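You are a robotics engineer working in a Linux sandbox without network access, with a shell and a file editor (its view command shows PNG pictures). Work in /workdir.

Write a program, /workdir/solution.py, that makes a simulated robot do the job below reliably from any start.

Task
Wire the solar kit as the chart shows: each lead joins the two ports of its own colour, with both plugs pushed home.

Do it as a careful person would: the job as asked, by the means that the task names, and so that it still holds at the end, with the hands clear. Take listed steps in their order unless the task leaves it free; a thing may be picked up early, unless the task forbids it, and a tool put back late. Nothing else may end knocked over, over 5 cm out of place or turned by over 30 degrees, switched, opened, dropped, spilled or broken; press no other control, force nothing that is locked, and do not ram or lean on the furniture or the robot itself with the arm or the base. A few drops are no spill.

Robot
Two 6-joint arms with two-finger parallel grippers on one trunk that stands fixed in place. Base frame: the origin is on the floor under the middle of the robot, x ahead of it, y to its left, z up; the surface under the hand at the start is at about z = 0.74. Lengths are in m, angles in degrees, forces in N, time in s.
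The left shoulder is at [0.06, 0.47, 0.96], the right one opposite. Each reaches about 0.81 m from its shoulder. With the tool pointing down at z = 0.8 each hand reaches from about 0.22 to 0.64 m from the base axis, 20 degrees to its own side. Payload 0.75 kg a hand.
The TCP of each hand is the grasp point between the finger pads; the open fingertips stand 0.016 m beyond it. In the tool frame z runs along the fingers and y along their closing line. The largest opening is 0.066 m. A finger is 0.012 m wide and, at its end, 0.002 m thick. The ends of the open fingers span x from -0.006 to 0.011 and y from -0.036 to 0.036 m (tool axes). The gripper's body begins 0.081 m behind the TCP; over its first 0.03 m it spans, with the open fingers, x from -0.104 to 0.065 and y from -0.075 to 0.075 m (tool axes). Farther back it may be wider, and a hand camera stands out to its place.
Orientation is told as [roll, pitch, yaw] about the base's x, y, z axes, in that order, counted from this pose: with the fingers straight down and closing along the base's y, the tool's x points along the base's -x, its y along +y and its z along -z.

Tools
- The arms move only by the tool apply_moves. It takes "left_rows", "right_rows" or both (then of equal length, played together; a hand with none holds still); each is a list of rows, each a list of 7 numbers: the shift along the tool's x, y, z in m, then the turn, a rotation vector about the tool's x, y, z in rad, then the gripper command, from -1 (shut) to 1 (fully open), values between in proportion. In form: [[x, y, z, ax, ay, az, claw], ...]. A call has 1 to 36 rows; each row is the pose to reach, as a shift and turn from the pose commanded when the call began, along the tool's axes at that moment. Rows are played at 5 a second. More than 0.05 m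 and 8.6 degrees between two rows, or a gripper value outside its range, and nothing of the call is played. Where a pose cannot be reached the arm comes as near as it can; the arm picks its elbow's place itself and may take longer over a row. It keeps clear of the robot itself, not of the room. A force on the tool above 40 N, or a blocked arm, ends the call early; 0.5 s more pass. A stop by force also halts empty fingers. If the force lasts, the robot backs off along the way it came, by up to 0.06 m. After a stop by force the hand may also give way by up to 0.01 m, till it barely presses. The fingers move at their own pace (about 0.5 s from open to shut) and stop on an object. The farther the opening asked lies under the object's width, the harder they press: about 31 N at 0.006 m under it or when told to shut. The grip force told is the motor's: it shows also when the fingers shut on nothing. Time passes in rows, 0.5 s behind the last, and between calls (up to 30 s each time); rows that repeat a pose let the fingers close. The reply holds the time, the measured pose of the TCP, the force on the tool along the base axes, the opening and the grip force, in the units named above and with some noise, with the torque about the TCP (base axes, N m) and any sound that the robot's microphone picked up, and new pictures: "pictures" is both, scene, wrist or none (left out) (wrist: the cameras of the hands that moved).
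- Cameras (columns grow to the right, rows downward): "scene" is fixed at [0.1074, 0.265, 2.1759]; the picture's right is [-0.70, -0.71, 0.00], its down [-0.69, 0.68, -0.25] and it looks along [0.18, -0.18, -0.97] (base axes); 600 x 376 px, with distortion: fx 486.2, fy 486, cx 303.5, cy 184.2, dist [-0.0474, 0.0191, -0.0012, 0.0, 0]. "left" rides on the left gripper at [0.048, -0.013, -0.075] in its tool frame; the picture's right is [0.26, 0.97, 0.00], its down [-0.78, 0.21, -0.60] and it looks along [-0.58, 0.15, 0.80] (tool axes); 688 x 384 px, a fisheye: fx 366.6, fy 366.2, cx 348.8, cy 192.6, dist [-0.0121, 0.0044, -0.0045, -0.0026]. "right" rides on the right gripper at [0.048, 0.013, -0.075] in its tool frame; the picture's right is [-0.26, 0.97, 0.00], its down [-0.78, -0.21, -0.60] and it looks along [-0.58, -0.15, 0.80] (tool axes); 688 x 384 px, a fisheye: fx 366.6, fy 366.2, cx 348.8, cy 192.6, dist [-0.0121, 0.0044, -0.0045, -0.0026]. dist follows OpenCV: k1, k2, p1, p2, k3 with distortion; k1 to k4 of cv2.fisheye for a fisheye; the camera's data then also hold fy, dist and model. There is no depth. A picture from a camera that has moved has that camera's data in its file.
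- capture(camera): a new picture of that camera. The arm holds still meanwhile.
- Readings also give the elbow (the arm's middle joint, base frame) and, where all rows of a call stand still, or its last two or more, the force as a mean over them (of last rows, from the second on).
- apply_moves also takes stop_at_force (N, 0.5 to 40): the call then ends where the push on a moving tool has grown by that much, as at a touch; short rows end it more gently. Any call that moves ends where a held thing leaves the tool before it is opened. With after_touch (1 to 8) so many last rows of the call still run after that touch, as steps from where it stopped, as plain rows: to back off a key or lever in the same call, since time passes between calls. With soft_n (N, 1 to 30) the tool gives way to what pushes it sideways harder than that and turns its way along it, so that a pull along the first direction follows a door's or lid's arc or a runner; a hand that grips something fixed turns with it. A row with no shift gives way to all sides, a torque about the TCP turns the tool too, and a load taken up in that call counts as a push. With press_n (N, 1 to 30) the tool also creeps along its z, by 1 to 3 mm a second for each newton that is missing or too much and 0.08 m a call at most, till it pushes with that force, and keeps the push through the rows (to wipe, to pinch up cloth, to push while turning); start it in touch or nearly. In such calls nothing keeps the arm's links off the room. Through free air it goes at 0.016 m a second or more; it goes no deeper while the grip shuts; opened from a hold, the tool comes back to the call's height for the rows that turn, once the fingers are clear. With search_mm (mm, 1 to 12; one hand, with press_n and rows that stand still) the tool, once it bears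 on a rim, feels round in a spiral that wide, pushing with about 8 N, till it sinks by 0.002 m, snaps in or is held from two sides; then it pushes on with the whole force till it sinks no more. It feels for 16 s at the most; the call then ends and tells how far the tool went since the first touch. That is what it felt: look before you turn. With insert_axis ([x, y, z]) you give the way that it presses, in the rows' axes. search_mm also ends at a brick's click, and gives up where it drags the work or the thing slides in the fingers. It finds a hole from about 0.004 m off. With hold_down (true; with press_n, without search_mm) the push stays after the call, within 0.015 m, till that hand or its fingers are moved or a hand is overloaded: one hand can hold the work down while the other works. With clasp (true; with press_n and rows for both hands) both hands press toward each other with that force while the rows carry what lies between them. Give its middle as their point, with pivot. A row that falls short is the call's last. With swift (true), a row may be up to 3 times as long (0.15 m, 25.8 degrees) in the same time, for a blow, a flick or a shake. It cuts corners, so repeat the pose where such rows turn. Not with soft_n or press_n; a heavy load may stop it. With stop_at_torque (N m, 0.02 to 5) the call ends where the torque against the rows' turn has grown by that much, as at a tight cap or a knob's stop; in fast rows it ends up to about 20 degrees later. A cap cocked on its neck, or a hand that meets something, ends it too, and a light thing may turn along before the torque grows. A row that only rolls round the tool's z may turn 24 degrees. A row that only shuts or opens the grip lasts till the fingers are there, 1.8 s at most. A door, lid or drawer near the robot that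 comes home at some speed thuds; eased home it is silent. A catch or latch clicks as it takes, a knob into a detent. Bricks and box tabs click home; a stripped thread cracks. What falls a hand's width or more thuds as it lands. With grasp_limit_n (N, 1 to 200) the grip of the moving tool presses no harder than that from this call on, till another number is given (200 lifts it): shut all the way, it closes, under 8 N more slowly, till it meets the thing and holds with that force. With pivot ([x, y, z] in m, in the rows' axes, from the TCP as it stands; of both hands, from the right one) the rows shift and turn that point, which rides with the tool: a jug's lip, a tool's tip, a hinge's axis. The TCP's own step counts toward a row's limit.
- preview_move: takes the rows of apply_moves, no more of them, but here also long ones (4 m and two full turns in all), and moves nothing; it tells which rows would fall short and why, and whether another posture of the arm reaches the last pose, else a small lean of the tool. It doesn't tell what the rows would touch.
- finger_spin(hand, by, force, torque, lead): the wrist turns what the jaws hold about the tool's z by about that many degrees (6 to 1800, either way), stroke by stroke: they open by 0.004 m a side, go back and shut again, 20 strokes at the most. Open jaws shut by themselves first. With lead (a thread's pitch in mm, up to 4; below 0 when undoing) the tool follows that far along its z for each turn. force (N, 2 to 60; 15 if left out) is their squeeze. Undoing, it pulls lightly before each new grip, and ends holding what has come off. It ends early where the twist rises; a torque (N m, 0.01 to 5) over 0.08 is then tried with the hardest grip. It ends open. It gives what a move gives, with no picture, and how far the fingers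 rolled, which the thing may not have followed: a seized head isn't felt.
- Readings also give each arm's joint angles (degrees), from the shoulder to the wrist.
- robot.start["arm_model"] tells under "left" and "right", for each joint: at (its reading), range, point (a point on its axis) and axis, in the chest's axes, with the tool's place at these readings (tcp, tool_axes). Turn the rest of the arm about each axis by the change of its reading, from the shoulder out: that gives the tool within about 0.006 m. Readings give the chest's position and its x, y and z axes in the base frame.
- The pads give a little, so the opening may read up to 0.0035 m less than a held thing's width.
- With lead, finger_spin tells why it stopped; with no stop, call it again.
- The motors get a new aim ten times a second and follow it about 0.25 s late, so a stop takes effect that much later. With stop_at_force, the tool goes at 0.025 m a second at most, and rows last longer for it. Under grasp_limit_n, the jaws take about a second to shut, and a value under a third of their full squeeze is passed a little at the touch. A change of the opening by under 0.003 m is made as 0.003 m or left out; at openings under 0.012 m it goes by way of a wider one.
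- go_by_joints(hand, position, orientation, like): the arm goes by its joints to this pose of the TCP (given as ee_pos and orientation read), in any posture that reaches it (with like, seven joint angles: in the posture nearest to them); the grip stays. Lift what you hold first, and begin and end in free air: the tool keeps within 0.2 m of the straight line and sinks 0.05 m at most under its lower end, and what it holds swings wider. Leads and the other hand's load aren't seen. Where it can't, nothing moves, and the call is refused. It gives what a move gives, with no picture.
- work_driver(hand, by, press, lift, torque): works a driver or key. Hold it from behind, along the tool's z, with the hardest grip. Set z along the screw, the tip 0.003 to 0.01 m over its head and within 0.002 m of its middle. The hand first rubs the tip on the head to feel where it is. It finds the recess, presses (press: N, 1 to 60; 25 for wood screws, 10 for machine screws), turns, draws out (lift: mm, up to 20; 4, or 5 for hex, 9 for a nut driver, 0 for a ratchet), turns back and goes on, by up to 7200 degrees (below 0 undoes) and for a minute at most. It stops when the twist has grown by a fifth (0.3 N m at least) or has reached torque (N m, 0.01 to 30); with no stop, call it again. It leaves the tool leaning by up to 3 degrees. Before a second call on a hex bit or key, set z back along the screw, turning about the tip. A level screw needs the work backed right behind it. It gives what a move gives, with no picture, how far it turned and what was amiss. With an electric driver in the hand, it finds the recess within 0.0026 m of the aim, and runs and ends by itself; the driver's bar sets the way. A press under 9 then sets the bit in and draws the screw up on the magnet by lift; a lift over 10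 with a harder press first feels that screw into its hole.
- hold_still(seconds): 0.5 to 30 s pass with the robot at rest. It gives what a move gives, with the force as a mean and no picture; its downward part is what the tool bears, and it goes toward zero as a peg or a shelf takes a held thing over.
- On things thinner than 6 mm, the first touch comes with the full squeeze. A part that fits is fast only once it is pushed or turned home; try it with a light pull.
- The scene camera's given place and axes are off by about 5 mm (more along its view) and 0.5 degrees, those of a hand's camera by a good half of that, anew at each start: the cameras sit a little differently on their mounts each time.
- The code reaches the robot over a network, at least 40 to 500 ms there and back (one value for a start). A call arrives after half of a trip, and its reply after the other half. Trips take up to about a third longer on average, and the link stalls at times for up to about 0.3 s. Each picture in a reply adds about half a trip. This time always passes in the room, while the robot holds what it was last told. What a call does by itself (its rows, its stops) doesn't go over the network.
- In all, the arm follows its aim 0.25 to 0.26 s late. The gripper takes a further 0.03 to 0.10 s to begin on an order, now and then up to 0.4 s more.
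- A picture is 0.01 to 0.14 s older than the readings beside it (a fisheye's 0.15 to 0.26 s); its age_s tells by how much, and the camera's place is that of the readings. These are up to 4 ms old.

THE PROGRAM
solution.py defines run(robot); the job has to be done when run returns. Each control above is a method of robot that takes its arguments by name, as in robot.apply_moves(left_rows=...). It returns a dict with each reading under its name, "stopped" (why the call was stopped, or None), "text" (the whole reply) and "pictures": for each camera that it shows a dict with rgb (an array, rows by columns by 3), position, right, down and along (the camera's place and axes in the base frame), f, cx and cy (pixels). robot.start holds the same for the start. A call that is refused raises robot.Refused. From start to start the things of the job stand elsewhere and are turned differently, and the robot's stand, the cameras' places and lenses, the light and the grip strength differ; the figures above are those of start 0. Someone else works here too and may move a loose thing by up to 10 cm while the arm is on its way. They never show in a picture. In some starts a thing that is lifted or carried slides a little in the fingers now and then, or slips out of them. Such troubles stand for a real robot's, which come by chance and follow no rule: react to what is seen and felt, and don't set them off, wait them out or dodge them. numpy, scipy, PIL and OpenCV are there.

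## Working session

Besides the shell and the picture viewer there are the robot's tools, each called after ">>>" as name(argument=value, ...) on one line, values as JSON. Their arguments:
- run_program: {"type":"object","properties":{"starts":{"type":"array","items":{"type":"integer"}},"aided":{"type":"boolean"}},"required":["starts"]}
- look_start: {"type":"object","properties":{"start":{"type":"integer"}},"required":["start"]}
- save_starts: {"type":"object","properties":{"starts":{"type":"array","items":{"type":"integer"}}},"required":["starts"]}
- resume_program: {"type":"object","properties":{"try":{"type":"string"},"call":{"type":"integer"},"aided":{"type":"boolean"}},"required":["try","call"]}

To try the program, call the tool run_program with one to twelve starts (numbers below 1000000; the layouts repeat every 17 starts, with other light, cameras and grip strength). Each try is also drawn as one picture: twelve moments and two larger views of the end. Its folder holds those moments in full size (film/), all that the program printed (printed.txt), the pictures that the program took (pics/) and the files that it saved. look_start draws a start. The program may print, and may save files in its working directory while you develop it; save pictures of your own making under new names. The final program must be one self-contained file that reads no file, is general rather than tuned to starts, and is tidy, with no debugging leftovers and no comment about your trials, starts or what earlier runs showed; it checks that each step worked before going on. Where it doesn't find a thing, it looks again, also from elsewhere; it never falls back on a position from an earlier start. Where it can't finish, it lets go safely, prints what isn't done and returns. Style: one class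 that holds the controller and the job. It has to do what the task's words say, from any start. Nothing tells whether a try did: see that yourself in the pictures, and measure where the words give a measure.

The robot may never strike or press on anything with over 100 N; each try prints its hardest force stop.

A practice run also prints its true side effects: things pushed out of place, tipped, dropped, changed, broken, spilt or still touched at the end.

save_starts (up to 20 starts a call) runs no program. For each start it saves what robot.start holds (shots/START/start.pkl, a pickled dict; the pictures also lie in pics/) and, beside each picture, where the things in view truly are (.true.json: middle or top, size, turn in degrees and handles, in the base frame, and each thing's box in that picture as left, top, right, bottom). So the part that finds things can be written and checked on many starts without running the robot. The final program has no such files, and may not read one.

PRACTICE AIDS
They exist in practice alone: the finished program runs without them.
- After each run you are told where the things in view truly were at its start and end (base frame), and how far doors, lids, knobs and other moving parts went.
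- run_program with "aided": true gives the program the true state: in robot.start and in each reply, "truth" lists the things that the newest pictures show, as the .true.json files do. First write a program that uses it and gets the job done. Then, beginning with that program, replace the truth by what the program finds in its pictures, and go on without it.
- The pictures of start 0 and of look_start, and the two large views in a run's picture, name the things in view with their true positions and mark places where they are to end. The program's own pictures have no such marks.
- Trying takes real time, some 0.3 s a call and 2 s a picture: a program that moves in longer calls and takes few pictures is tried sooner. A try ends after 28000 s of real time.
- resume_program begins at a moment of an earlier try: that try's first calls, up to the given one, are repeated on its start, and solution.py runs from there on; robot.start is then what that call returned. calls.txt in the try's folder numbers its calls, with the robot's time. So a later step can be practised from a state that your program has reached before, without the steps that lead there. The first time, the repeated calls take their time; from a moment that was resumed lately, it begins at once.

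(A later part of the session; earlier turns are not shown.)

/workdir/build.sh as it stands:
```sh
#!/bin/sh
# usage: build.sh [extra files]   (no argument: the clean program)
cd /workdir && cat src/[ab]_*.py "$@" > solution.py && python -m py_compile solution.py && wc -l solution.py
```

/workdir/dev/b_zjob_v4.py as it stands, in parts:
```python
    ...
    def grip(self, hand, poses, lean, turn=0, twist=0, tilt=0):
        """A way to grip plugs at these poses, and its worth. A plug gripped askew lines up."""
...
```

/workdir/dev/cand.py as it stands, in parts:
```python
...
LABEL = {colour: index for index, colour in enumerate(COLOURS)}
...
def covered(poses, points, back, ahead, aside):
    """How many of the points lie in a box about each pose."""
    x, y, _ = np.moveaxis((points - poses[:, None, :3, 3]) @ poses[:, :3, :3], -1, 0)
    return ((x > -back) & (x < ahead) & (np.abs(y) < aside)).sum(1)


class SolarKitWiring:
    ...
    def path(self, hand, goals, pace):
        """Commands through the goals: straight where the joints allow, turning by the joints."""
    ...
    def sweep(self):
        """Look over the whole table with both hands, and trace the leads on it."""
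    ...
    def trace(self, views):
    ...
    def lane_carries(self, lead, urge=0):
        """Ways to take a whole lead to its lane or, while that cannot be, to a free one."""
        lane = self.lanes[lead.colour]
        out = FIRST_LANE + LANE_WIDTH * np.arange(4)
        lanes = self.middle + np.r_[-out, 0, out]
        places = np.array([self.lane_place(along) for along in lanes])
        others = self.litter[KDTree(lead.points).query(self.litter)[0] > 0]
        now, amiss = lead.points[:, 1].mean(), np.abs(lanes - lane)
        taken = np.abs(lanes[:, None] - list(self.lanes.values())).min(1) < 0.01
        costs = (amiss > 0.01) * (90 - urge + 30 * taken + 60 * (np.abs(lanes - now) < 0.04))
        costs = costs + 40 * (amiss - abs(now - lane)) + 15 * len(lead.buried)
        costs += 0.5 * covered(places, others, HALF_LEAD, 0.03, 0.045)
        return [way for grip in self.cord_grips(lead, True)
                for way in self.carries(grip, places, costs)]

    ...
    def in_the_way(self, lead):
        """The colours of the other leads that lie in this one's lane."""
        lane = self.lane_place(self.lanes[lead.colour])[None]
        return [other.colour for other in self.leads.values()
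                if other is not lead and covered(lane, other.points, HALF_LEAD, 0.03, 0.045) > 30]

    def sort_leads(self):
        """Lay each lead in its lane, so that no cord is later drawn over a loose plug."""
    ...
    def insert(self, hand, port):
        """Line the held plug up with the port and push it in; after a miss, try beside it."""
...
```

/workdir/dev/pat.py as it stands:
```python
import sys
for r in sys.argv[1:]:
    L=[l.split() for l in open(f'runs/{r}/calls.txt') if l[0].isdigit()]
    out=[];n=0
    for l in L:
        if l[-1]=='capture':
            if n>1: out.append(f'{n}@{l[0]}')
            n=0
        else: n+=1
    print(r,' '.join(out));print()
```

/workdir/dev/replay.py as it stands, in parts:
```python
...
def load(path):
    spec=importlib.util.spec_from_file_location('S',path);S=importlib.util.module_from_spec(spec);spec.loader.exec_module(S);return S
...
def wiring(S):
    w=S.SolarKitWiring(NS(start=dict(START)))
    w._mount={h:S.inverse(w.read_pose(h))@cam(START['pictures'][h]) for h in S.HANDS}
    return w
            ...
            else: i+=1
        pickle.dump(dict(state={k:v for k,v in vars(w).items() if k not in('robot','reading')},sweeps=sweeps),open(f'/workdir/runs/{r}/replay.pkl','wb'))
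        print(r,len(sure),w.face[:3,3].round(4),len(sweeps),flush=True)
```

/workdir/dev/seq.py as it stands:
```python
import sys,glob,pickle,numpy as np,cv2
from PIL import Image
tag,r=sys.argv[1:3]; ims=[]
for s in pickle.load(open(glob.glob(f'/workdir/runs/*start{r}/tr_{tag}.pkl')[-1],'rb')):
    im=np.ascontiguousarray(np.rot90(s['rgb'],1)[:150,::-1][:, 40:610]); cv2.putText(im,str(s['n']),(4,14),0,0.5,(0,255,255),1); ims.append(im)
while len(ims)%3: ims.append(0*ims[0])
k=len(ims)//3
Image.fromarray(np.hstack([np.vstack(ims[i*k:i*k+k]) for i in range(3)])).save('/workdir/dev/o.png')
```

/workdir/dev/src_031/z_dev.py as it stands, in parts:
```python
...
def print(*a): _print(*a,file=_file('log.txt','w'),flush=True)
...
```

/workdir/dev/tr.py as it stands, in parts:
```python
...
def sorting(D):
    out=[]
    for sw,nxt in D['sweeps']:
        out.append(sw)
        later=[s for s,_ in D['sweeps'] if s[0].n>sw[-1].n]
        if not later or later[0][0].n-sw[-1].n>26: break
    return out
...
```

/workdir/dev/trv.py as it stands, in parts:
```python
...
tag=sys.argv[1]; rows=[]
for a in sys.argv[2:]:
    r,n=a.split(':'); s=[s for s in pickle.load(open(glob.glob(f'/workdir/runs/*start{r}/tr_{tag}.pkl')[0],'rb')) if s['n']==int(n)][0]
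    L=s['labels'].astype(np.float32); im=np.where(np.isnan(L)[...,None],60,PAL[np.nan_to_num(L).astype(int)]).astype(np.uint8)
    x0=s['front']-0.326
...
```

View /workdir/dev/o.png

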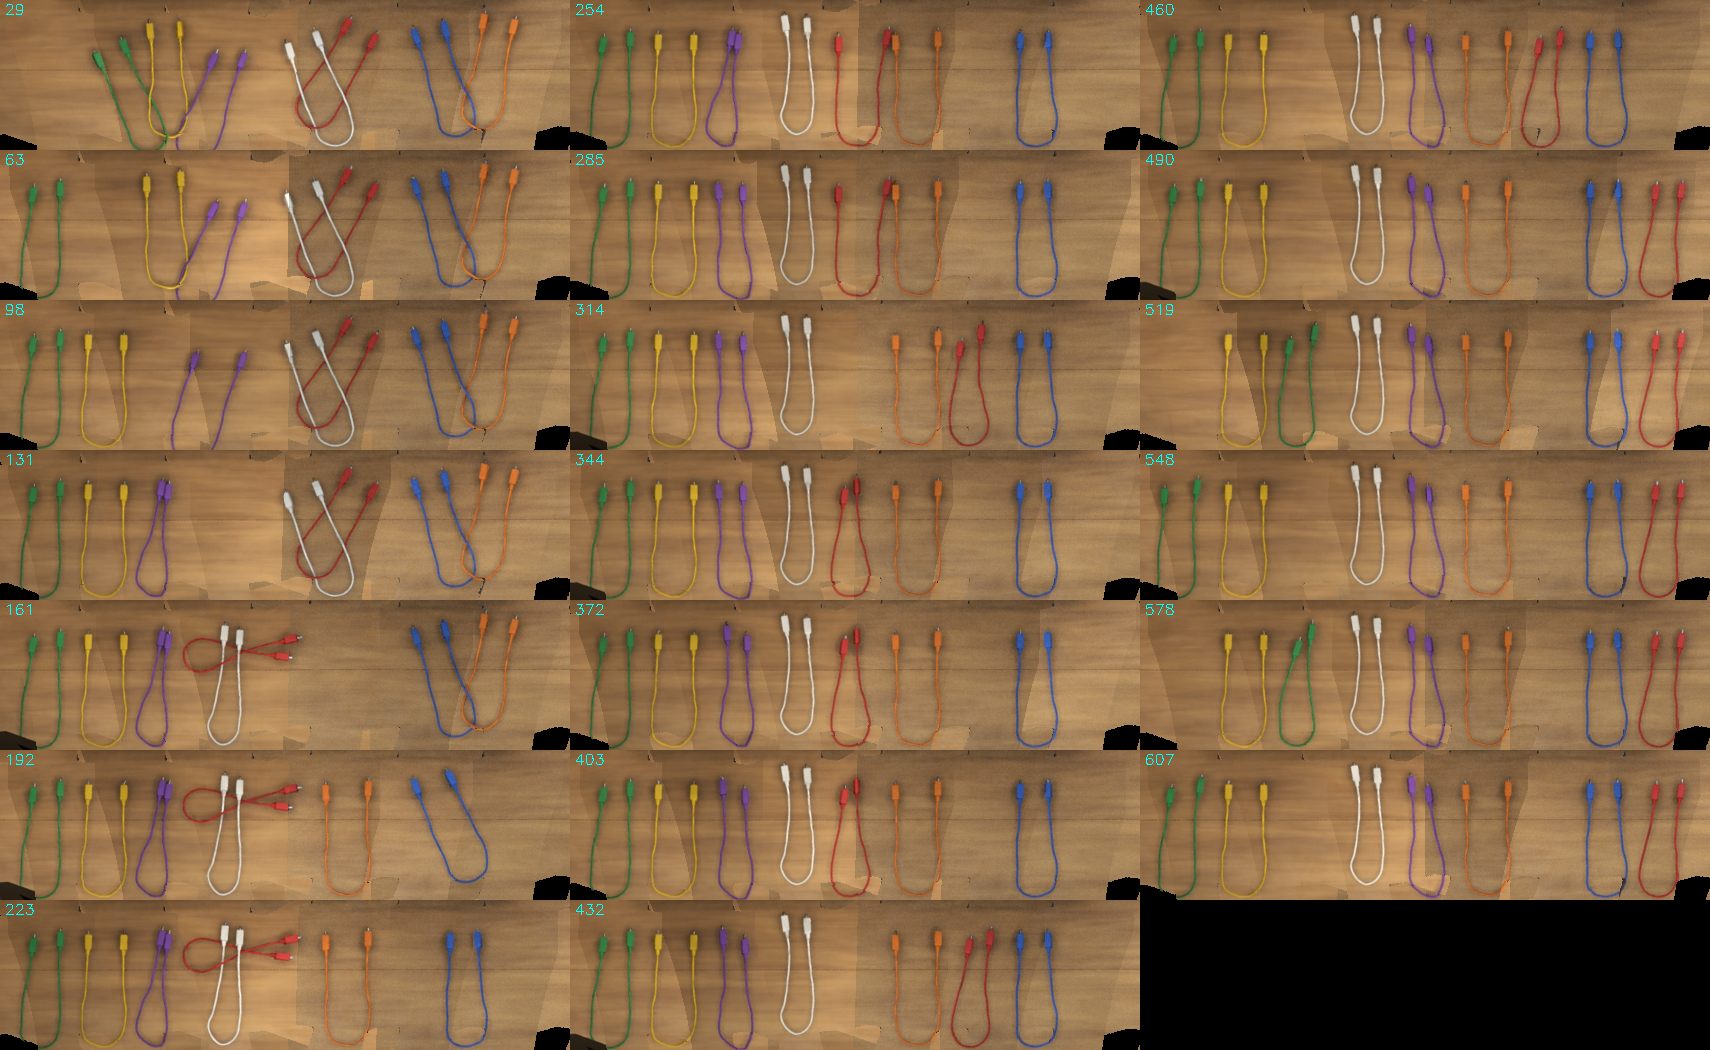

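```bash
cd /workdir && cat > dev/simsort.py <<'E'
# simsort.py SOL RUN... : the sorting planner on recorded first sweeps, with ideal carries
import sys; sys.path.insert(0,'/workdir/dev')
from replay import *
S=load(sys.argv[1]); rng=np.random.default_rng(0)
T=[s for s in pickle.load(open('/workdir/runs/038_start215/tr_old.pkl','rb')) if s['n']==607][0]
shapes=[T['leads'][c].points[:,:2]-(T['front'],T['leads'][c].points[:,1].mean()) for c in ('yellow','orange','blue','red','purple')]
for r in sys.argv[2:]:
    D=pickle.load(open(f'/workdir/runs/{r}/replay.pkl','rb')); w=wiring(S); vars(w).update(D['state'])
    f=f'/workdir/runs/{r}/tr_new.pkl'; s=pickle.load(open(f if os.path.exists(f) else f.replace('new','old'),'rb'))[0]
    L=s['labels'].astype(np.float32); moves=[]
    S.fused_labels=lambda views,places:L
    w.sweep=lambda:w.trace([])
    def carry(way):
        c=way.grip.lead.colour; out=S.FIRST_LANE+S.LANE_WIDTH*np.arange(4); lanes=w.middle+np.r_[-out,0,out]
        y=lanes[np.abs(lanes-way.route[-1][1,3]).argmin()]; L[L==S.LABEL[c]]=-1
        p=shapes[rng.integers(len(shapes))]+(w.face[0,3],y+rng.normal(0,0.006)); i=np.round((p-(w.face[0,3]-0.326,-0.65))/0.002).astype(int)
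        L[i[:,1],i[:,0].clip(0)]=S.LABEL[c]
        moves.append('%s%s'%(c[:3],'*' if abs(y-w.lanes[c])<0.01 else '%+d'%round((y-w.middle)/0.12)))
    w.carry=carry; w.sort_leads(); w.sweep()
    print(r[-3:],len(moves),'ok' if all(map(w.is_in_lane,w.leads.values())) else 'UNSORTED',' '.join(moves),flush=True)
E
R=$(cd runs; ls -d 032_* 038_*); time (echo $R | tr ' ' '\n' | OMP_NUM_THREADS=1 timeout 560 xargs -P2 -n 12 python dev/simsort.py dev/cand.py | sort > dev/sim0.txt); cat dev/sim0.txt
```

```text
200 9 ok pur* red+4 ora* blu* whi* gre+0 gre* yel* red*
201 9 ok red+4 ora* pur* whi* blu* gre+0 gre* yel* red*
202 9 ok gre+4 yel* red* ora* pur* blu* whi* gre+0 gre*
203 12 ok red+4 ora* pur* blu* yel+2 whi* yel+0 red* gre+4 yel* gre+0 gre*
204 9 ok pur* gre+4 yel* red* whi* ora* blu* gre+0 gre*
205 8 ok pur* whi* gre+0 yel* red* ora* blu* gre*
206 8 ok pur* whi* gre+0 yel* red* ora* blu* gre*
207 9 ok gre+4 yel* red* ora* pur* whi* blu* gre+0 gre*
208 10 ok pur* whi* ora+0 blu* red+4 ora* gre+0 gre* yel* red*
209 10 ok pur* whi* red+0 ora* blu* yel+4 red* gre+0 gre* yel*
210 9 ok gre+4 yel* red* ora* pur* blu* whi* gre+0 gre*
211 9 ok pur* yel+4 whi* gre+0 red* yel* ora* blu* gre*
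212 9 ok yel+4 red* blu* ora* pur* whi* gre+0 gre* yel*
213 8 ok pur* whi* gre+0 yel* red* ora* blu* gre*
214 9 ok red+4 ora* blu* pur* whi* gre+0 gre* yel* red*
215 10 ok gre+4 yel* red* whi+0 ora* pur* blu* whi* gre+0 gre*
216 9 ok pur* whi* yel+4 red* ora* blu* gre+0 gre* yel*
317 10 ok gre+4 yel* red* whi+0 ora* pur* blu* whi* gre+0 gre*
418 9 ok red+4 ora* blu* pur* whi* gre+0 gre* yel* red*
519 8 ok pur* whi* gre+0 yel* red* ora* blu* gre*
620 9 ok yel+4 red* blu* ora* pur* whi* gre+0 gre* yel*
721 9 ok pur* red+4 ora* blu* whi* gre+0 gre* yel* red*
822 9 ok gre+4 yel* red* ora* pur* whi* blu* gre+0 gre*
923 10 ok pur* whi* red+0 ora* blu* yel+4 red* gre+0 gre* yel*
real	6m25.882s
user	12m25.042s
sys	0m9.319s
```

```bash
cd /workdir && cp dev/cand.py dev/cand0.py && python - <<'E'
p='src/b_zjob.py'; s=open(p).read()
old=s[s.index("        costs = (amiss > 0.01) * (90 - urge"):s.index("        costs += 0.5 * covered(places, others")]
new='''        detour = 90 + 30 * taken + np.where(np.abs(lanes - now) < 0.04, 60, -urge)
        costs = (amiss > 0.01) * detour + 40 * (amiss - abs(now - lane)) + 15 * len(lead.buried)
        costs += 60 * (lanes == self.middle) * bool(self.in_the_way(lead))
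'''
s=s.replace(old,new)
old='''        """Ways to take a whole lead to its lane or, while that cannot be, to a free one."""
'''
new='''        """Ways to take a whole lead to its lane or, while that cannot be, to a free one.

        Leads pass from hand to hand in the middle, which is kept for those that can go on."""
'''
assert old in s; s=s.replace(old,new)
open(p,'w').write(s)
p='dev/simsort.py'; s=open(p).read()
s=s.replace("for r in sys.argv[2:]:\n","for a in sys.argv[2:]:\n    r,_,key=a.partition(':'); rng=np.random.default_rng(0)\n")
s=s.replace("""'rb'))[0]
    L=s['labels'].astype(np.float32); moves=[]""","""'rb'))
    s=[x for x in s if str(x['n'])==key][0] if key.isdigit() else s[0]
    L=s['labels'].astype(np.float32); moves=[]
    def put(c,y):
        p=shapes[rng.integers(len(shapes))]+(w.face[0,3],y+rng.normal(0,0.006)); i=np.round((p-(w.face[0,3]-0.326,-0.65))/0.002).astype(int)
        L[i[:,1],i[:,0].clip(0)]=S.LABEL[c]
    if key.startswith('p'):
        rng=np.random.default_rng(int(key[1:])); L[:]=-1
        for c,y in zip(S.COLOURS,rng.permutation(np.linspace(-.39,.39,7))): put(c,y+rng.normal(0,0.02))""")
s=s.replace("print(r[-3:],","print(a[9:],")
open(p,'w').write(s)
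E
cat src/[ab]_*.py > dev/cand.py
A="038_start215:131 038_start215:254 038_start215:314 038_start215:344 027_start113:98 027_start113:162 032_start201:346 $(for i in 1 2 3 4 5 6 7 8; do echo 038_start215:p$i; done)"
(OMP_NUM_THREADS=1 python dev/simsort.py dev/cand0.py $A > dev/sim0.txt & OMP_NUM_THREADS=1 python dev/simsort.py dev/cand.py $A > dev/sim1.txt; wait); cat dev/sim0.txt; echo; cat dev/sim1.txt
```

```text
215:131 18 UNSORTED whi* red+0 ora* blu* pur+2 pur+2 red-2 red+0 pur+2 red-2 pur+0 pur* red+0 gre+2 gre+4 gre+2 gre+4 gre+2
215:254 8 ok pur+2 red-2 pur+0 pur* red+0 red* gre+0 gre*
215:314 9 ok red+0 pur+2 red-2 pur+0 pur* red+0 red* gre+0 gre*
215:344 7 ok red-2 pur+0 pur* red+0 red* gre+0 gre*
113:98 18 UNSORTED pur+2 whi* red+0 ora* blu* pur+2 red-2 red+0 pur+2 red-2 pur+0 pur* red+0 gre+2 gre+4 gre+2 gre+4 gre+2
113:162 11 ok ora* blu* red+0 pur+2 red-2 pur+0 pur* red+0 red* gre+0 gre*
201:346 2 ok yel* gre*
215:p1 13 ok pur* blu+0 yel* ora+4 gre+1 red-1 red* blu* whi+0 gre* whi* ora+0 ora*
215:p2 7 ok pur* gre* whi* ora* yel+4 red* yel*
215:p3 9 ok pur* blu* whi+0 ora* gre* whi* yel+4 red* yel*
215:p4 17 ok ora+4 red* blu-4 pur+0 gre-1 yel-2 gre+1 whi-1 blu* pur* whi+0 yel-1 yel* gre* whi* ora+0 ora*
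215:p5 12 ok pur* gre+4 red+3 whi* ora* blu+0 blu* red* yel+0 yel* gre+0 gre*
215:p6 21 UNSORTED yel+4 whi-1 blu* gre* whi* pur+3 ora+2 pur+3 ora+2 pur+3 ora+2 pur+3 ora+2 pur+3 ora+2 yel+4 red-1 red+0 red-1 red+0 red-1
215:p7 12 ok whi+4 pur* gre+0 whi* gre+4 blu+0 yel-2 blu* yel+0 yel* gre+0 gre*
215:p8 10 ok pur* whi* yel* ora+0 blu+4 ora* red+0 red* blu+0 blu*

215:131 13 ok whi* blu-2 ora-3 blu-4 red-2 ora* blu* pur+0 pur* red+0 red* gre+0 gre*
215:254 7 ok red-2 pur+0 pur* red+0 red* gre+0 gre*
215:314 6 ok pur+0 pur* red+0 red* gre+0 gre*
215:344 7 ok red-2 pur+0 pur* red+0 red* gre+0 gre*
113:98 14 ok pur+2 whi* ora-4 blu* ora-2 red-4 ora* red-2 pur+0 pur* red+0 red* gre+0 gre*
113:162 9 ok ora* blu* red-2 pur+0 pur* red+0 red* gre+0 gre*
201:346 2 ok yel* gre*
215:p1 13 ok pur* yel+4 red+0 red* blu+0 blu* yel* ora+4 whi+0 gre* whi* ora+0 ora*
215:p2 7 ok pur* gre* whi* ora* yel+4 red* yel*
215:p3 9 ok pur* blu* yel+4 red* yel* whi+4 ora* gre* whi*
215:p4 15 ok ora+4 red* blu-4 gre-1 whi+0 whi* yel-2 blu* pur+0 pur* yel+0 yel* gre* ora+0 ora*
215:p5 12 ok pur* gre+4 red+3 whi* ora* blu+0 blu* red* yel+0 yel* gre+0 gre*
215:p6 14 ok yel+4 whi-1 blu* gre* whi* yel+4 red-1 pur+0 pur* yel* red+4 ora+0 ora* red*
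215:p7 7 ok whi+4 pur* yel+0 yel* blu* gre* whi*
215:p8 9 ok pur* whi* yel* ora+4 red+0 blu* red* ora+0 ora*
```

```bash
cd /workdir && R=$(cd runs; ls -d 032_* 038_*); echo $R | tr ' ' '\n' | OMP_NUM_THREADS=1 timeout 560 xargs -P2 -n 12 python dev/simsort.py dev/cand.py | sort > dev/sim2.txt; cat dev/sim2.txt; ./build.sh; awk 'length>100' solution.py; diff dev/sol_032_clean.py solution.py; mkdir -p dev/src_039 && cp src/* dev/src_039/ && cp solution.py dev/sol_039_clean.py
```

```text
200 9 ok pur* red+4 ora* blu* whi* gre+0 gre* yel* red*
201 9 ok red+4 ora* pur* whi* blu* gre+0 gre* yel* red*
202 9 ok gre+4 yel* red* ora* pur* blu* whi* gre+0 gre*
203 12 ok red+4 ora* pur* blu* yel+2 whi* yel+0 red* gre+4 yel* gre+0 gre*
204 9 ok pur* gre+4 yel* red* whi* ora* blu* gre+0 gre*
205 9 ok pur* whi* gre+4 yel* red* ora* blu* gre+0 gre*
206 9 ok pur* whi* yel+4 red* ora* blu* gre+0 gre* yel*
207 9 ok gre+4 yel* red* ora* pur* whi* blu* gre+0 gre*
208 9 ok pur* whi* red+4 ora* blu* gre+0 yel* gre* red*
209 9 ok pur* whi* red+4 ora* blu* gre+0 gre* yel* red*
210 9 ok gre+4 yel* red* ora* pur* blu* whi* gre+0 gre*
211 11 ok pur* yel+4 whi* gre+2 yel* red+4 ora* blu* gre+0 red* gre*
212 9 ok yel+4 red* blu* ora* pur* whi* gre+0 gre* yel*
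213 9 ok pur* whi* gre+4 yel* red* ora* blu* gre+0 gre*
214 9 ok red+4 ora* blu* pur* whi* gre+0 gre* yel* red*
215 12 ok gre+4 yel* red* whi-1 ora-4 blu* ora-2 pur* whi* ora* gre+0 gre*
216 9 ok pur* whi* yel+4 red* ora* blu* gre+0 gre* yel*
317 12 ok gre+4 yel* red* whi-1 ora-4 blu* ora-2 pur* whi* ora* gre+0 gre*
418 9 ok red+4 ora* blu* pur* whi* gre+0 gre* yel* red*
519 9 ok pur* whi* gre+4 yel* red* ora* blu* gre+0 gre*
620 9 ok yel+4 red* blu* ora* pur* whi* gre+0 gre* yel*
721 9 ok pur* red+4 ora* blu* whi* gre+0 gre* yel* red*
822 9 ok gre+4 yel* red* ora* pur* whi* blu* gre+0 gre*
923 9 ok pur* whi* red+4 ora* blu* gre+0 gre* yel* red*
1538 solution.py
493a494,497
>     # Where red is clipped, wood pales too: yellow is less blue than such wood, and white more.
>     clipped, blueness = (rgb[..., 0] > 240) & (tint[..., 0] < -2.5), tint @ (0.27, 1)
>     labels[clipped & (blueness < 1.1)] = -1
>     labels[clipped & (blueness < -2.2)] = LABEL["yellow"]
1023a1028,1029
>         if amiss.min() > 0.06:
>             return
1075c1081,1083
<         """Ways to take a whole lead to its lane or, while that cannot be, to a free one."""
---
>         """Ways to take a whole lead to its lane or, while that cannot be, to a free one.
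> 
>         Leads pass from hand to hand in the middle, which is kept for those that can go on."""
1083,1084c1091,1093
<         costs = (amiss > 0.01) * (90 - urge + 30 * taken + 60 * (np.abs(lanes - now) < 0.04))
<         costs = costs + 40 * (amiss - abs(now - lane)) + 15 * len(lead.buried)
---
>         detour = 90 + 30 * taken + np.where(np.abs(lanes - now) < 0.04, 60, -urge)
>         costs = (amiss > 0.01) * detour + 40 * (amiss - abs(now - lane)) + 15 * len(lead.buried)
>         costs += 60 * (lanes == self.middle) * bool(self.in_the_way(lead))
```

>>> run_program(starts=[214,215,231,232,248,249])

```text
start 214: the program ran to its end; ended at 1600 s after 896 calls; force stops 0; side effects: none; picture: runs/040_start214/film.png
truly, at the start (base frame, m): yellow lead middle [0.289, 0.188, 0.744]; yellow plug middle [0.397, 0.256, 0.747], turned -70.0 degrees; yellow plug middle [0.417, 0.2, 0.747], turned -74.0 degrees; red lead middle [0.358, -0.1, 0.743]; red plug middle [0.484, -0.122, 0.747], turned -113.0 degrees; red plug middle [0.46, -0.177, 0.747], turned -113.0 degrees; white lead middle [0.289, -0.008, 0.743]; white plug middle [0.407, 0.043, 0.747], turned -80.0 degrees; white plug middle [0.417, -0.016, 0.747], turned -80.0 degrees; orange lead middle [0.346, -0.422, 0.743]; orange plug middle [0.453, -0.352, 0.747], turned -71.0 degrees; orange plug middle [0.473, -0.409, 0.747], turned -71.0 degrees; green lead middle [0.274, 0.286, 0.743]; green plug middle [0.362, 0.379, 0.747], turned -57.0 degrees; green plug middle [0.395, 0.329, 0.747], turned -57.0 degrees; blue lead middle [0.334, -0.319, 0.743]
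truly, at the end (base frame, m): yellow lead middle [0.417, 0.25, 0.763]; yellow plug middle [0.52, 0.385, 0.782], turned -90.0 degrees; yellow plug middle [0.52, 0.108, 0.782], turned -90.0 degrees; red lead middle [0.405, 0.176, 0.76]; red plug middle [0.52, 0.277, 0.782], turned -90.0 degrees; red plug middle [0.52, 0.072, 0.782], turned -90.0 degrees; white lead middle [0.4, 0.109, 0.76]; white plug middle [0.52, 0.185, 0.782], turned -90.0 degrees; white plug middle [0.52, 0.036, 0.782], turned -90.0 degrees; orange lead middle [0.402, -0.088, 0.759]; orange plug middle [0.519, 0.0, 0.781], turned -91.0 degrees; orange plug middle [0.52, -0.175, 0.781], turned -90.0 degrees; green lead middle [0.407, -0.147, 0.76]; green plug middle [0.52, -0.036, 0.782], turned -89.0 degrees; green plug middle [0.52, -0.255, 0.782], turned -90.0 degrees; blue lead middle [0.414, -0.204, 0.761]
All leads are wired.

start 215: the program ran to its end; ended at 1455 s after 930 calls; force stops 1, the hardest at 40 N; side effects: none; picture: runs/040_start215/film.png
truly, at the start (base frame, m): yellow lead middle [0.337, 0.234, 0.745]; yellow plug middle [0.46, 0.27, 0.747], turned -84.0 degrees; yellow plug middle [0.463, 0.21, 0.747], turned -87.0 degrees; red lead middle [0.347, -0.085, 0.744]; red plug middle [0.47, -0.122, 0.747], turned -121.0 degrees; red plug middle [0.439, -0.174, 0.747], turned -117.0 degrees; white lead middle [0.316, -0.081, 0.745]; white plug middle [0.422, -0.007, 0.747], turned -72.0 degrees; white plug middle [0.444, -0.066, 0.747], turned -68.0 degrees; orange lead middle [0.35, -0.403, 0.744]; orange plug middle [0.477, -0.398, 0.747], turned -101.0 degrees; orange plug middle [0.467, -0.457, 0.747], turned -103.0 degrees; green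 lead middle [0.303, 0.295, 0.745]; green plug middle [0.404, 0.374, 0.747], turned -64.0 degrees; green plug middle [0.43, 0.32, 0.747], turned -68.0 degrees; blue lead middle [0.335, -0.327, 0.744]
truly, at the end (base frame, m): yellow lead middle [0.417, 0.247, 0.763]; yellow plug middle [0.52, 0.385, 0.782], turned -90.0 degrees; yellow plug middle [0.52, 0.108, 0.782], turned -90.0 degrees; red lead middle [0.405, 0.176, 0.76]; red plug middle [0.52, 0.277, 0.782], turned -90.0 degrees; red plug middle [0.52, 0.072, 0.782], turned -90.0 degrees; white lead middle [0.4, 0.111, 0.759]; white plug middle [0.52, 0.185, 0.782], turned -90.0 degrees; white plug middle [0.52, 0.036, 0.782], turned -90.0 degrees; orange lead middle [0.402, -0.088, 0.759]; orange plug middle [0.52, 0.0, 0.782], turned -91.0 degrees; orange plug middle [0.52, -0.175, 0.782], turned -90.0 degrees; green lead middle [0.407, -0.146, 0.76]; green plug middle [0.52, -0.036, 0.782], turned -90.0 degrees; green plug middle [0.52, -0.255, 0.782], turned -90.0 degrees; blue lead middle [0.414, -0.204, 0.761]
the left hand was stopped on its way
the right hand was stopped on its way
All leads are wired.

start 231: the program ran to its end; ended at 1582 s after 893 calls; force stops 2, the hardest at 40 N; side effects: none; picture: runs/040_start231/film.png
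truly, at the start (base frame, m): yellow lead middle [0.289, 0.188, 0.744]; yellow plug middle [0.397, 0.256, 0.747], turned -70.0 degrees; yellow plug middle [0.417, 0.2, 0.747], turned -74.0 degrees; red lead middle [0.358, -0.099, 0.743]; red plug middle [0.484, -0.122, 0.747], turned -113.0 degrees; red plug middle [0.46, -0.177, 0.747], turned -113.0 degrees; white lead middle [0.289, -0.008, 0.743]; white plug middle [0.407, 0.043, 0.747], turned -80.0 degrees; white plug middle [0.417, -0.016, 0.747], turned -80.0 degrees; orange lead middle [0.346, -0.422, 0.743]; orange plug middle [0.453, -0.352, 0.747], turned -71.0 degrees; orange plug middle [0.473, -0.409, 0.747], turned -71.0 degrees; green lead middle [0.274, 0.286, 0.743]; green plug middle [0.362, 0.379, 0.747], turned -57.0 degrees; green plug middle [0.395, 0.329, 0.747], turned -57.0 degrees; blue lead middle [0.334, -0.319, 0.743]
truly, at the end (base frame, m): yellow lead middle [0.417, 0.247, 0.763]; yellow plug middle [0.52, 0.385, 0.782], turned -90.0 degrees; yellow plug middle [0.52, 0.108, 0.782], turned -90.0 degrees; red lead middle [0.405, 0.176, 0.76]; red plug middle [0.52, 0.277, 0.782], turned -90.0 degrees; red plug middle [0.52, 0.072, 0.782], turned -90.0 degrees; white lead middle [0.4, 0.112, 0.759]; white plug middle [0.519, 0.185, 0.782], turned -89.0 degrees; white plug middle [0.52, 0.036, 0.782], turned -89.0 degrees; orange lead middle [0.402, -0.088, 0.759]; orange plug middle [0.52, 0.0, 0.782], turned -90.0 degrees; orange plug middle [0.52, -0.175, 0.782], turned -90.0 degrees; green lead middle [0.407, -0.148, 0.76]; green plug middle [0.52, -0.036, 0.782], turned -89.0 degrees; green plug middle [0.52, -0.255, 0.782], turned -90.0 degrees; blue lead middle [0.414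, -0.205, 0.761]
the right hand was stopped on its way
the right hand was stopped on its way
the fingers did not get the green cord alone
All leads are wired.

start 232: the program ran to its end; ended at 1971 s after 1239 calls; force stops 0; side effects: none; picture: runs/040_start232/film.png
truly, at the start (base frame, m): yellow lead middle [0.337, 0.234, 0.745]; yellow plug middle [0.46, 0.27, 0.747], turned -84.0 degrees; yellow plug middle [0.463, 0.21, 0.747], turned -87.0 degrees; red lead middle [0.347, -0.085, 0.744]; red plug middle [0.47, -0.122, 0.747], turned -121.0 degrees; red plug middle [0.439, -0.174, 0.747], turned -117.0 degrees; white lead middle [0.316, -0.081, 0.745]; white plug middle [0.422, -0.007, 0.747], turned -72.0 degrees; white plug middle [0.444, -0.066, 0.747], turned -68.0 degrees; orange lead middle [0.35, -0.403, 0.744]; orange plug middle [0.477, -0.398, 0.747], turned -101.0 degrees; orange plug middle [0.467, -0.457, 0.747], turned -103.0 degrees; green lead middle [0.303, 0.295, 0.745]; green plug middle [0.404, 0.374, 0.747], turned -64.0 degrees; green plug middle [0.43, 0.32, 0.747], turned -68.0 degrees; blue lead middle [0.335, -0.327, 0.744]
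truly, at the end (base frame, m): yellow lead middle [0.416, 0.246, 0.766]; yellow plug middle [0.52, 0.385, 0.782], turned -90.0 degrees; yellow plug middle [0.52, 0.108, 0.782], turned -89.0 degrees; red lead middle [0.404, 0.18, 0.769]; red plug middle [0.52, 0.277, 0.782], turned -89.0 degrees; red plug middle [0.52, 0.072, 0.782], turned -90.0 degrees; white lead middle [0.404, 0.108, 0.769]; white plug middle [0.52, 0.185, 0.782], turned -63.0 degrees; white plug middle [0.52, 0.036, 0.781], turned 8.0 degrees; orange lead middle [0.402, -0.088, 0.758]; orange plug middle [0.519, 0.0, 0.781], turned -90.0 degrees; orange plug middle [0.52, -0.175, 0.782], turned -90.0 degrees; green lead middle [0.408, -0.159, 0.765]; green plug middle [0.519, -0.037, 0.781], turned -89.0 degrees; green plug middle [0.52, -0.255, 0.782], turned -114.0 degrees; blue lead middle [0.414, -0.204, 0.763]
the fingers did not get the red cord alone
the fingers did not get the red cord alone
the fingers did not get the green cord alone
the green plug does not lie flat and free
the fingers did not get the green cord alone
the green plug does not lie flat and free
the green plug does not lie flat and free
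the green plug does not lie flat and free
All leads are wired.

start 248: the program ran to its end; ended at 1483 s after 920 calls; force stops 0; side effects: none; picture: runs/040_start248/film.png
truly, at the start (base frame, m): yellow lead middle [0.289, 0.188, 0.744]; yellow plug middle [0.397, 0.256, 0.747], turned -70.0 degrees; yellow plug middle [0.417, 0.2, 0.747], turned -74.0 degrees; red lead middle [0.358, -0.099, 0.743]; red plug middle [0.484, -0.122, 0.747], turned -113.0 degrees; red plug middle [0.46, -0.177, 0.747], turned -113.0 degrees; white lead middle [0.289, -0.008, 0.743]; white plug middle [0.407, 0.043, 0.747], turned -80.0 degrees; white plug middle [0.417, -0.016, 0.747], turned -80.0 degrees; orange lead middle [0.346, -0.422, 0.743]; orange plug middle [0.453, -0.352, 0.747], turned -71.0 degrees; orange plug middle [0.473, -0.409, 0.747], turned -71.0 degrees; green lead middle [0.274, 0.286, 0.743]; green plug middle [0.362, 0.379, 0.747], turned -57.0 degrees; green plug middle [0.395, 0.329, 0.747], turned -57.0 degrees; blue lead middle [0.334, -0.319, 0.743]
truly, at the end (base frame, m): yellow lead middle [0.416, 0.245, 0.763]; yellow plug middle [0.519, 0.385, 0.782], turned -89.0 degrees; yellow plug middle [0.52, 0.108, 0.782], turned -89.0 degrees; red lead middle [0.405, 0.174, 0.761]; red plug middle [0.52, 0.277, 0.782], turned -89.0 degrees; red plug middle [0.52, 0.072, 0.782], turned -90.0 degrees; white lead middle [0.4, 0.112, 0.759]; white plug middle [0.52, 0.185, 0.782], turned -89.0 degrees; white plug middle [0.52, 0.036, 0.782], turned -89.0 degrees; orange lead middle [0.402, -0.084, 0.757]; orange plug middle [0.52, 0.0, 0.782], turned -89.0 degrees; orange plug middle [0.519, -0.175, 0.781], turned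 -90.0 degrees; green lead middle [0.407, -0.15, 0.76]; green plug middle [0.519, -0.037, 0.782], turned -88.0 degrees; green plug middle [0.52, -0.255, 0.782], turned -90.0 degrees; blue lead middle [0.414, -0.205, 0.762]
the right hand was stopped on its way
the fingers did not get the yellow cord alone
All leads are wired.

start 249: the program ran to its end; ended at 2585 s after 1311 calls; force stops 1, the hardest at 40 N; side effects: none; picture: runs/040_start249/film.png
truly, at the start (base frame, m): yellow lead middle [0.337, 0.234, 0.745]; yellow plug middle [0.46, 0.27, 0.747], turned -84.0 degrees; yellow plug middle [0.463, 0.21, 0.747], turned -87.0 degrees; red lead middle [0.347, -0.085, 0.744]; red plug middle [0.47, -0.122, 0.747], turned -121.0 degrees; red plug middle [0.439, -0.174, 0.747], turned -117.0 degrees; white lead middle [0.316, -0.081, 0.745]; white plug middle [0.422, -0.007, 0.747], turned -72.0 degrees; white plug middle [0.444, -0.066, 0.747], turned -68.0 degrees; orange lead middle [0.35, -0.403, 0.744]; orange plug middle [0.478, -0.398, 0.747], turned -101.0 degrees; orange plug middle [0.467, -0.457, 0.747], turned -103.0 degrees; green lead middle [0.303, 0.295, 0.745]; green plug middle [0.404, 0.374, 0.747], turned -64.0 degrees; green plug middle [0.429, 0.32, 0.747], turned -68.0 degrees; blue lead middle [0.335, -0.327, 0.744]
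truly, at the end (base frame, m): yellow lead middle [0.416, 0.247, 0.763]; yellow plug middle [0.519, 0.385, 0.782], turned -89.0 degrees; yellow plug middle [0.52, 0.108, 0.782], turned -90.0 degrees; red lead middle [0.405, 0.174, 0.761]; red plug middle [0.52, 0.277, 0.782], turned -90.0 degrees; red plug middle [0.52, 0.072, 0.782], turned -90.0 degrees; white lead middle [0.399, 0.109, 0.759]; white plug middle [0.519, 0.185, 0.782], turned -88.0 degrees; white plug middle [0.52, 0.036, 0.782], turned -89.0 degrees; orange lead middle [0.401, -0.089, 0.759]; orange plug middle [0.519, 0.0, 0.781], turned -90.0 degrees; orange plug middle [0.52, -0.175, 0.782], turned -91.0 degrees; green lead middle [0.407, -0.148, 0.759]; green plug middle [0.519, -0.037, 0.781], turned -89.0 degrees; green plug middle [0.52, -0.255, 0.782], turned -124.0 degrees; blue lead middle [0.414, -0.205, 0.763]
the fingers did not get the purple cord alone
the left hand was stopped on its way
the left hand was stopped on its way
the fingers did not get the red cord alone
the fingers did not get the red cord alone
the fingers did not get the green cord alone
the fingers did not get the green cord alone
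the fingers did not get the green cord alone
the fingers did not get the green cord alone
All leads are wired.
```

```bash
cd /workdir && cmp solution.py dev/sol_039_clean.py && sed -i 's/        if not later or later\[0\]\[0\].n-sw\[-1\].n>26: break/        if not os.environ.get("ALL") and (not later or later[0][0].n-sw[-1].n>26): break/' dev/tr.py && (for r in 040_start232 040_start249; do (OMP_NUM_THREADS=1 python dev/replay.py $r && ALL=1 OMP_NUM_THREADS=1 python dev/tr.py all dev/cand.py $r) & done; wait); python dev/seq.py all 232 && cp dev/o.png dev/o_a.png; python dev/seq.py all 249 && cp dev/o.png dev/o_b.png; python dev/pat.py 040_start232 040_start249
```

```text
040_start232 14 [0.5322 0.     0.782 ] 26
040_start249 14 [0.5333 0.     0.782 ] 30
040_start232 2@24 2@37 14@52 2@65 14@80 2@93 14@108 14@135 2@148 15@164 15@192 15@220 15@248 14@275 14@302 14@329 14@356 14@383 2@396 14@411 8@432 2@445 8@454 2@467 14@482 5@502 13@516 5@526 13@540 2@543 5@551 14@566 5@576 13@590 5@600 14@615 2@622 2@635 7@643 2@646 2@659 13@673 2@686 2@689 7@697 2@710 8@719 2@722 7@730 2@733 7@741 2@744 7@752 2@765 13@779 2@792 5@800 14@815 5@825 14@840 6@851 13@865 6@876 13@890 5@900 15@916 2@921 2@934 14@949 5@969 13@983 6@994 13@1008 6@1019 15@1035 5@1047 14@1062 9@1074 9@1086 9@1098 9@1110 9@1122 9@1134 2@1137 9@1147 2@1150 9@1160 2@1163 10@1174 10@1187 10@1200 10@1213 9@1225 9@1237

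040_start249 2@45 2@58 14@73 2@86 15@102 2@115 8@124 2@137 14@152 14@179 2@192 14@207 15@235 9@257 14@284 15@312 14@339 14@366 14@393 2@406 14@421 15@449 2@462 14@477 9@499 2@512 8@521 2@534 8@543 5@563 14@578 5@588 15@604 2@607 5@615 14@630 5@640 14@655 5@665 14@680 2@687 2@700 7@708 2@711 2@724 7@732 2@735 2@748 8@757 2@770 7@778 2@781 2@794 13@808 2@821 2@824 5@830 15@846 2@851 5@857 13@871 2@874 2@877 13@903 2@916 6@925 13@939 6@950 14@965 5@975 15@991 2@996 15@1024 6@1045 14@1060 5@1070 12@1083 6@1094 14@1109 5@1121 15@1137 9@1149 10@1162 9@1174 9@1186 9@1198 10@1211 2@1214 9@1224 2@1227 9@1237 2@1240 8@1249 9@1261 10@1274 8@1285 9@1297 9@1309
```

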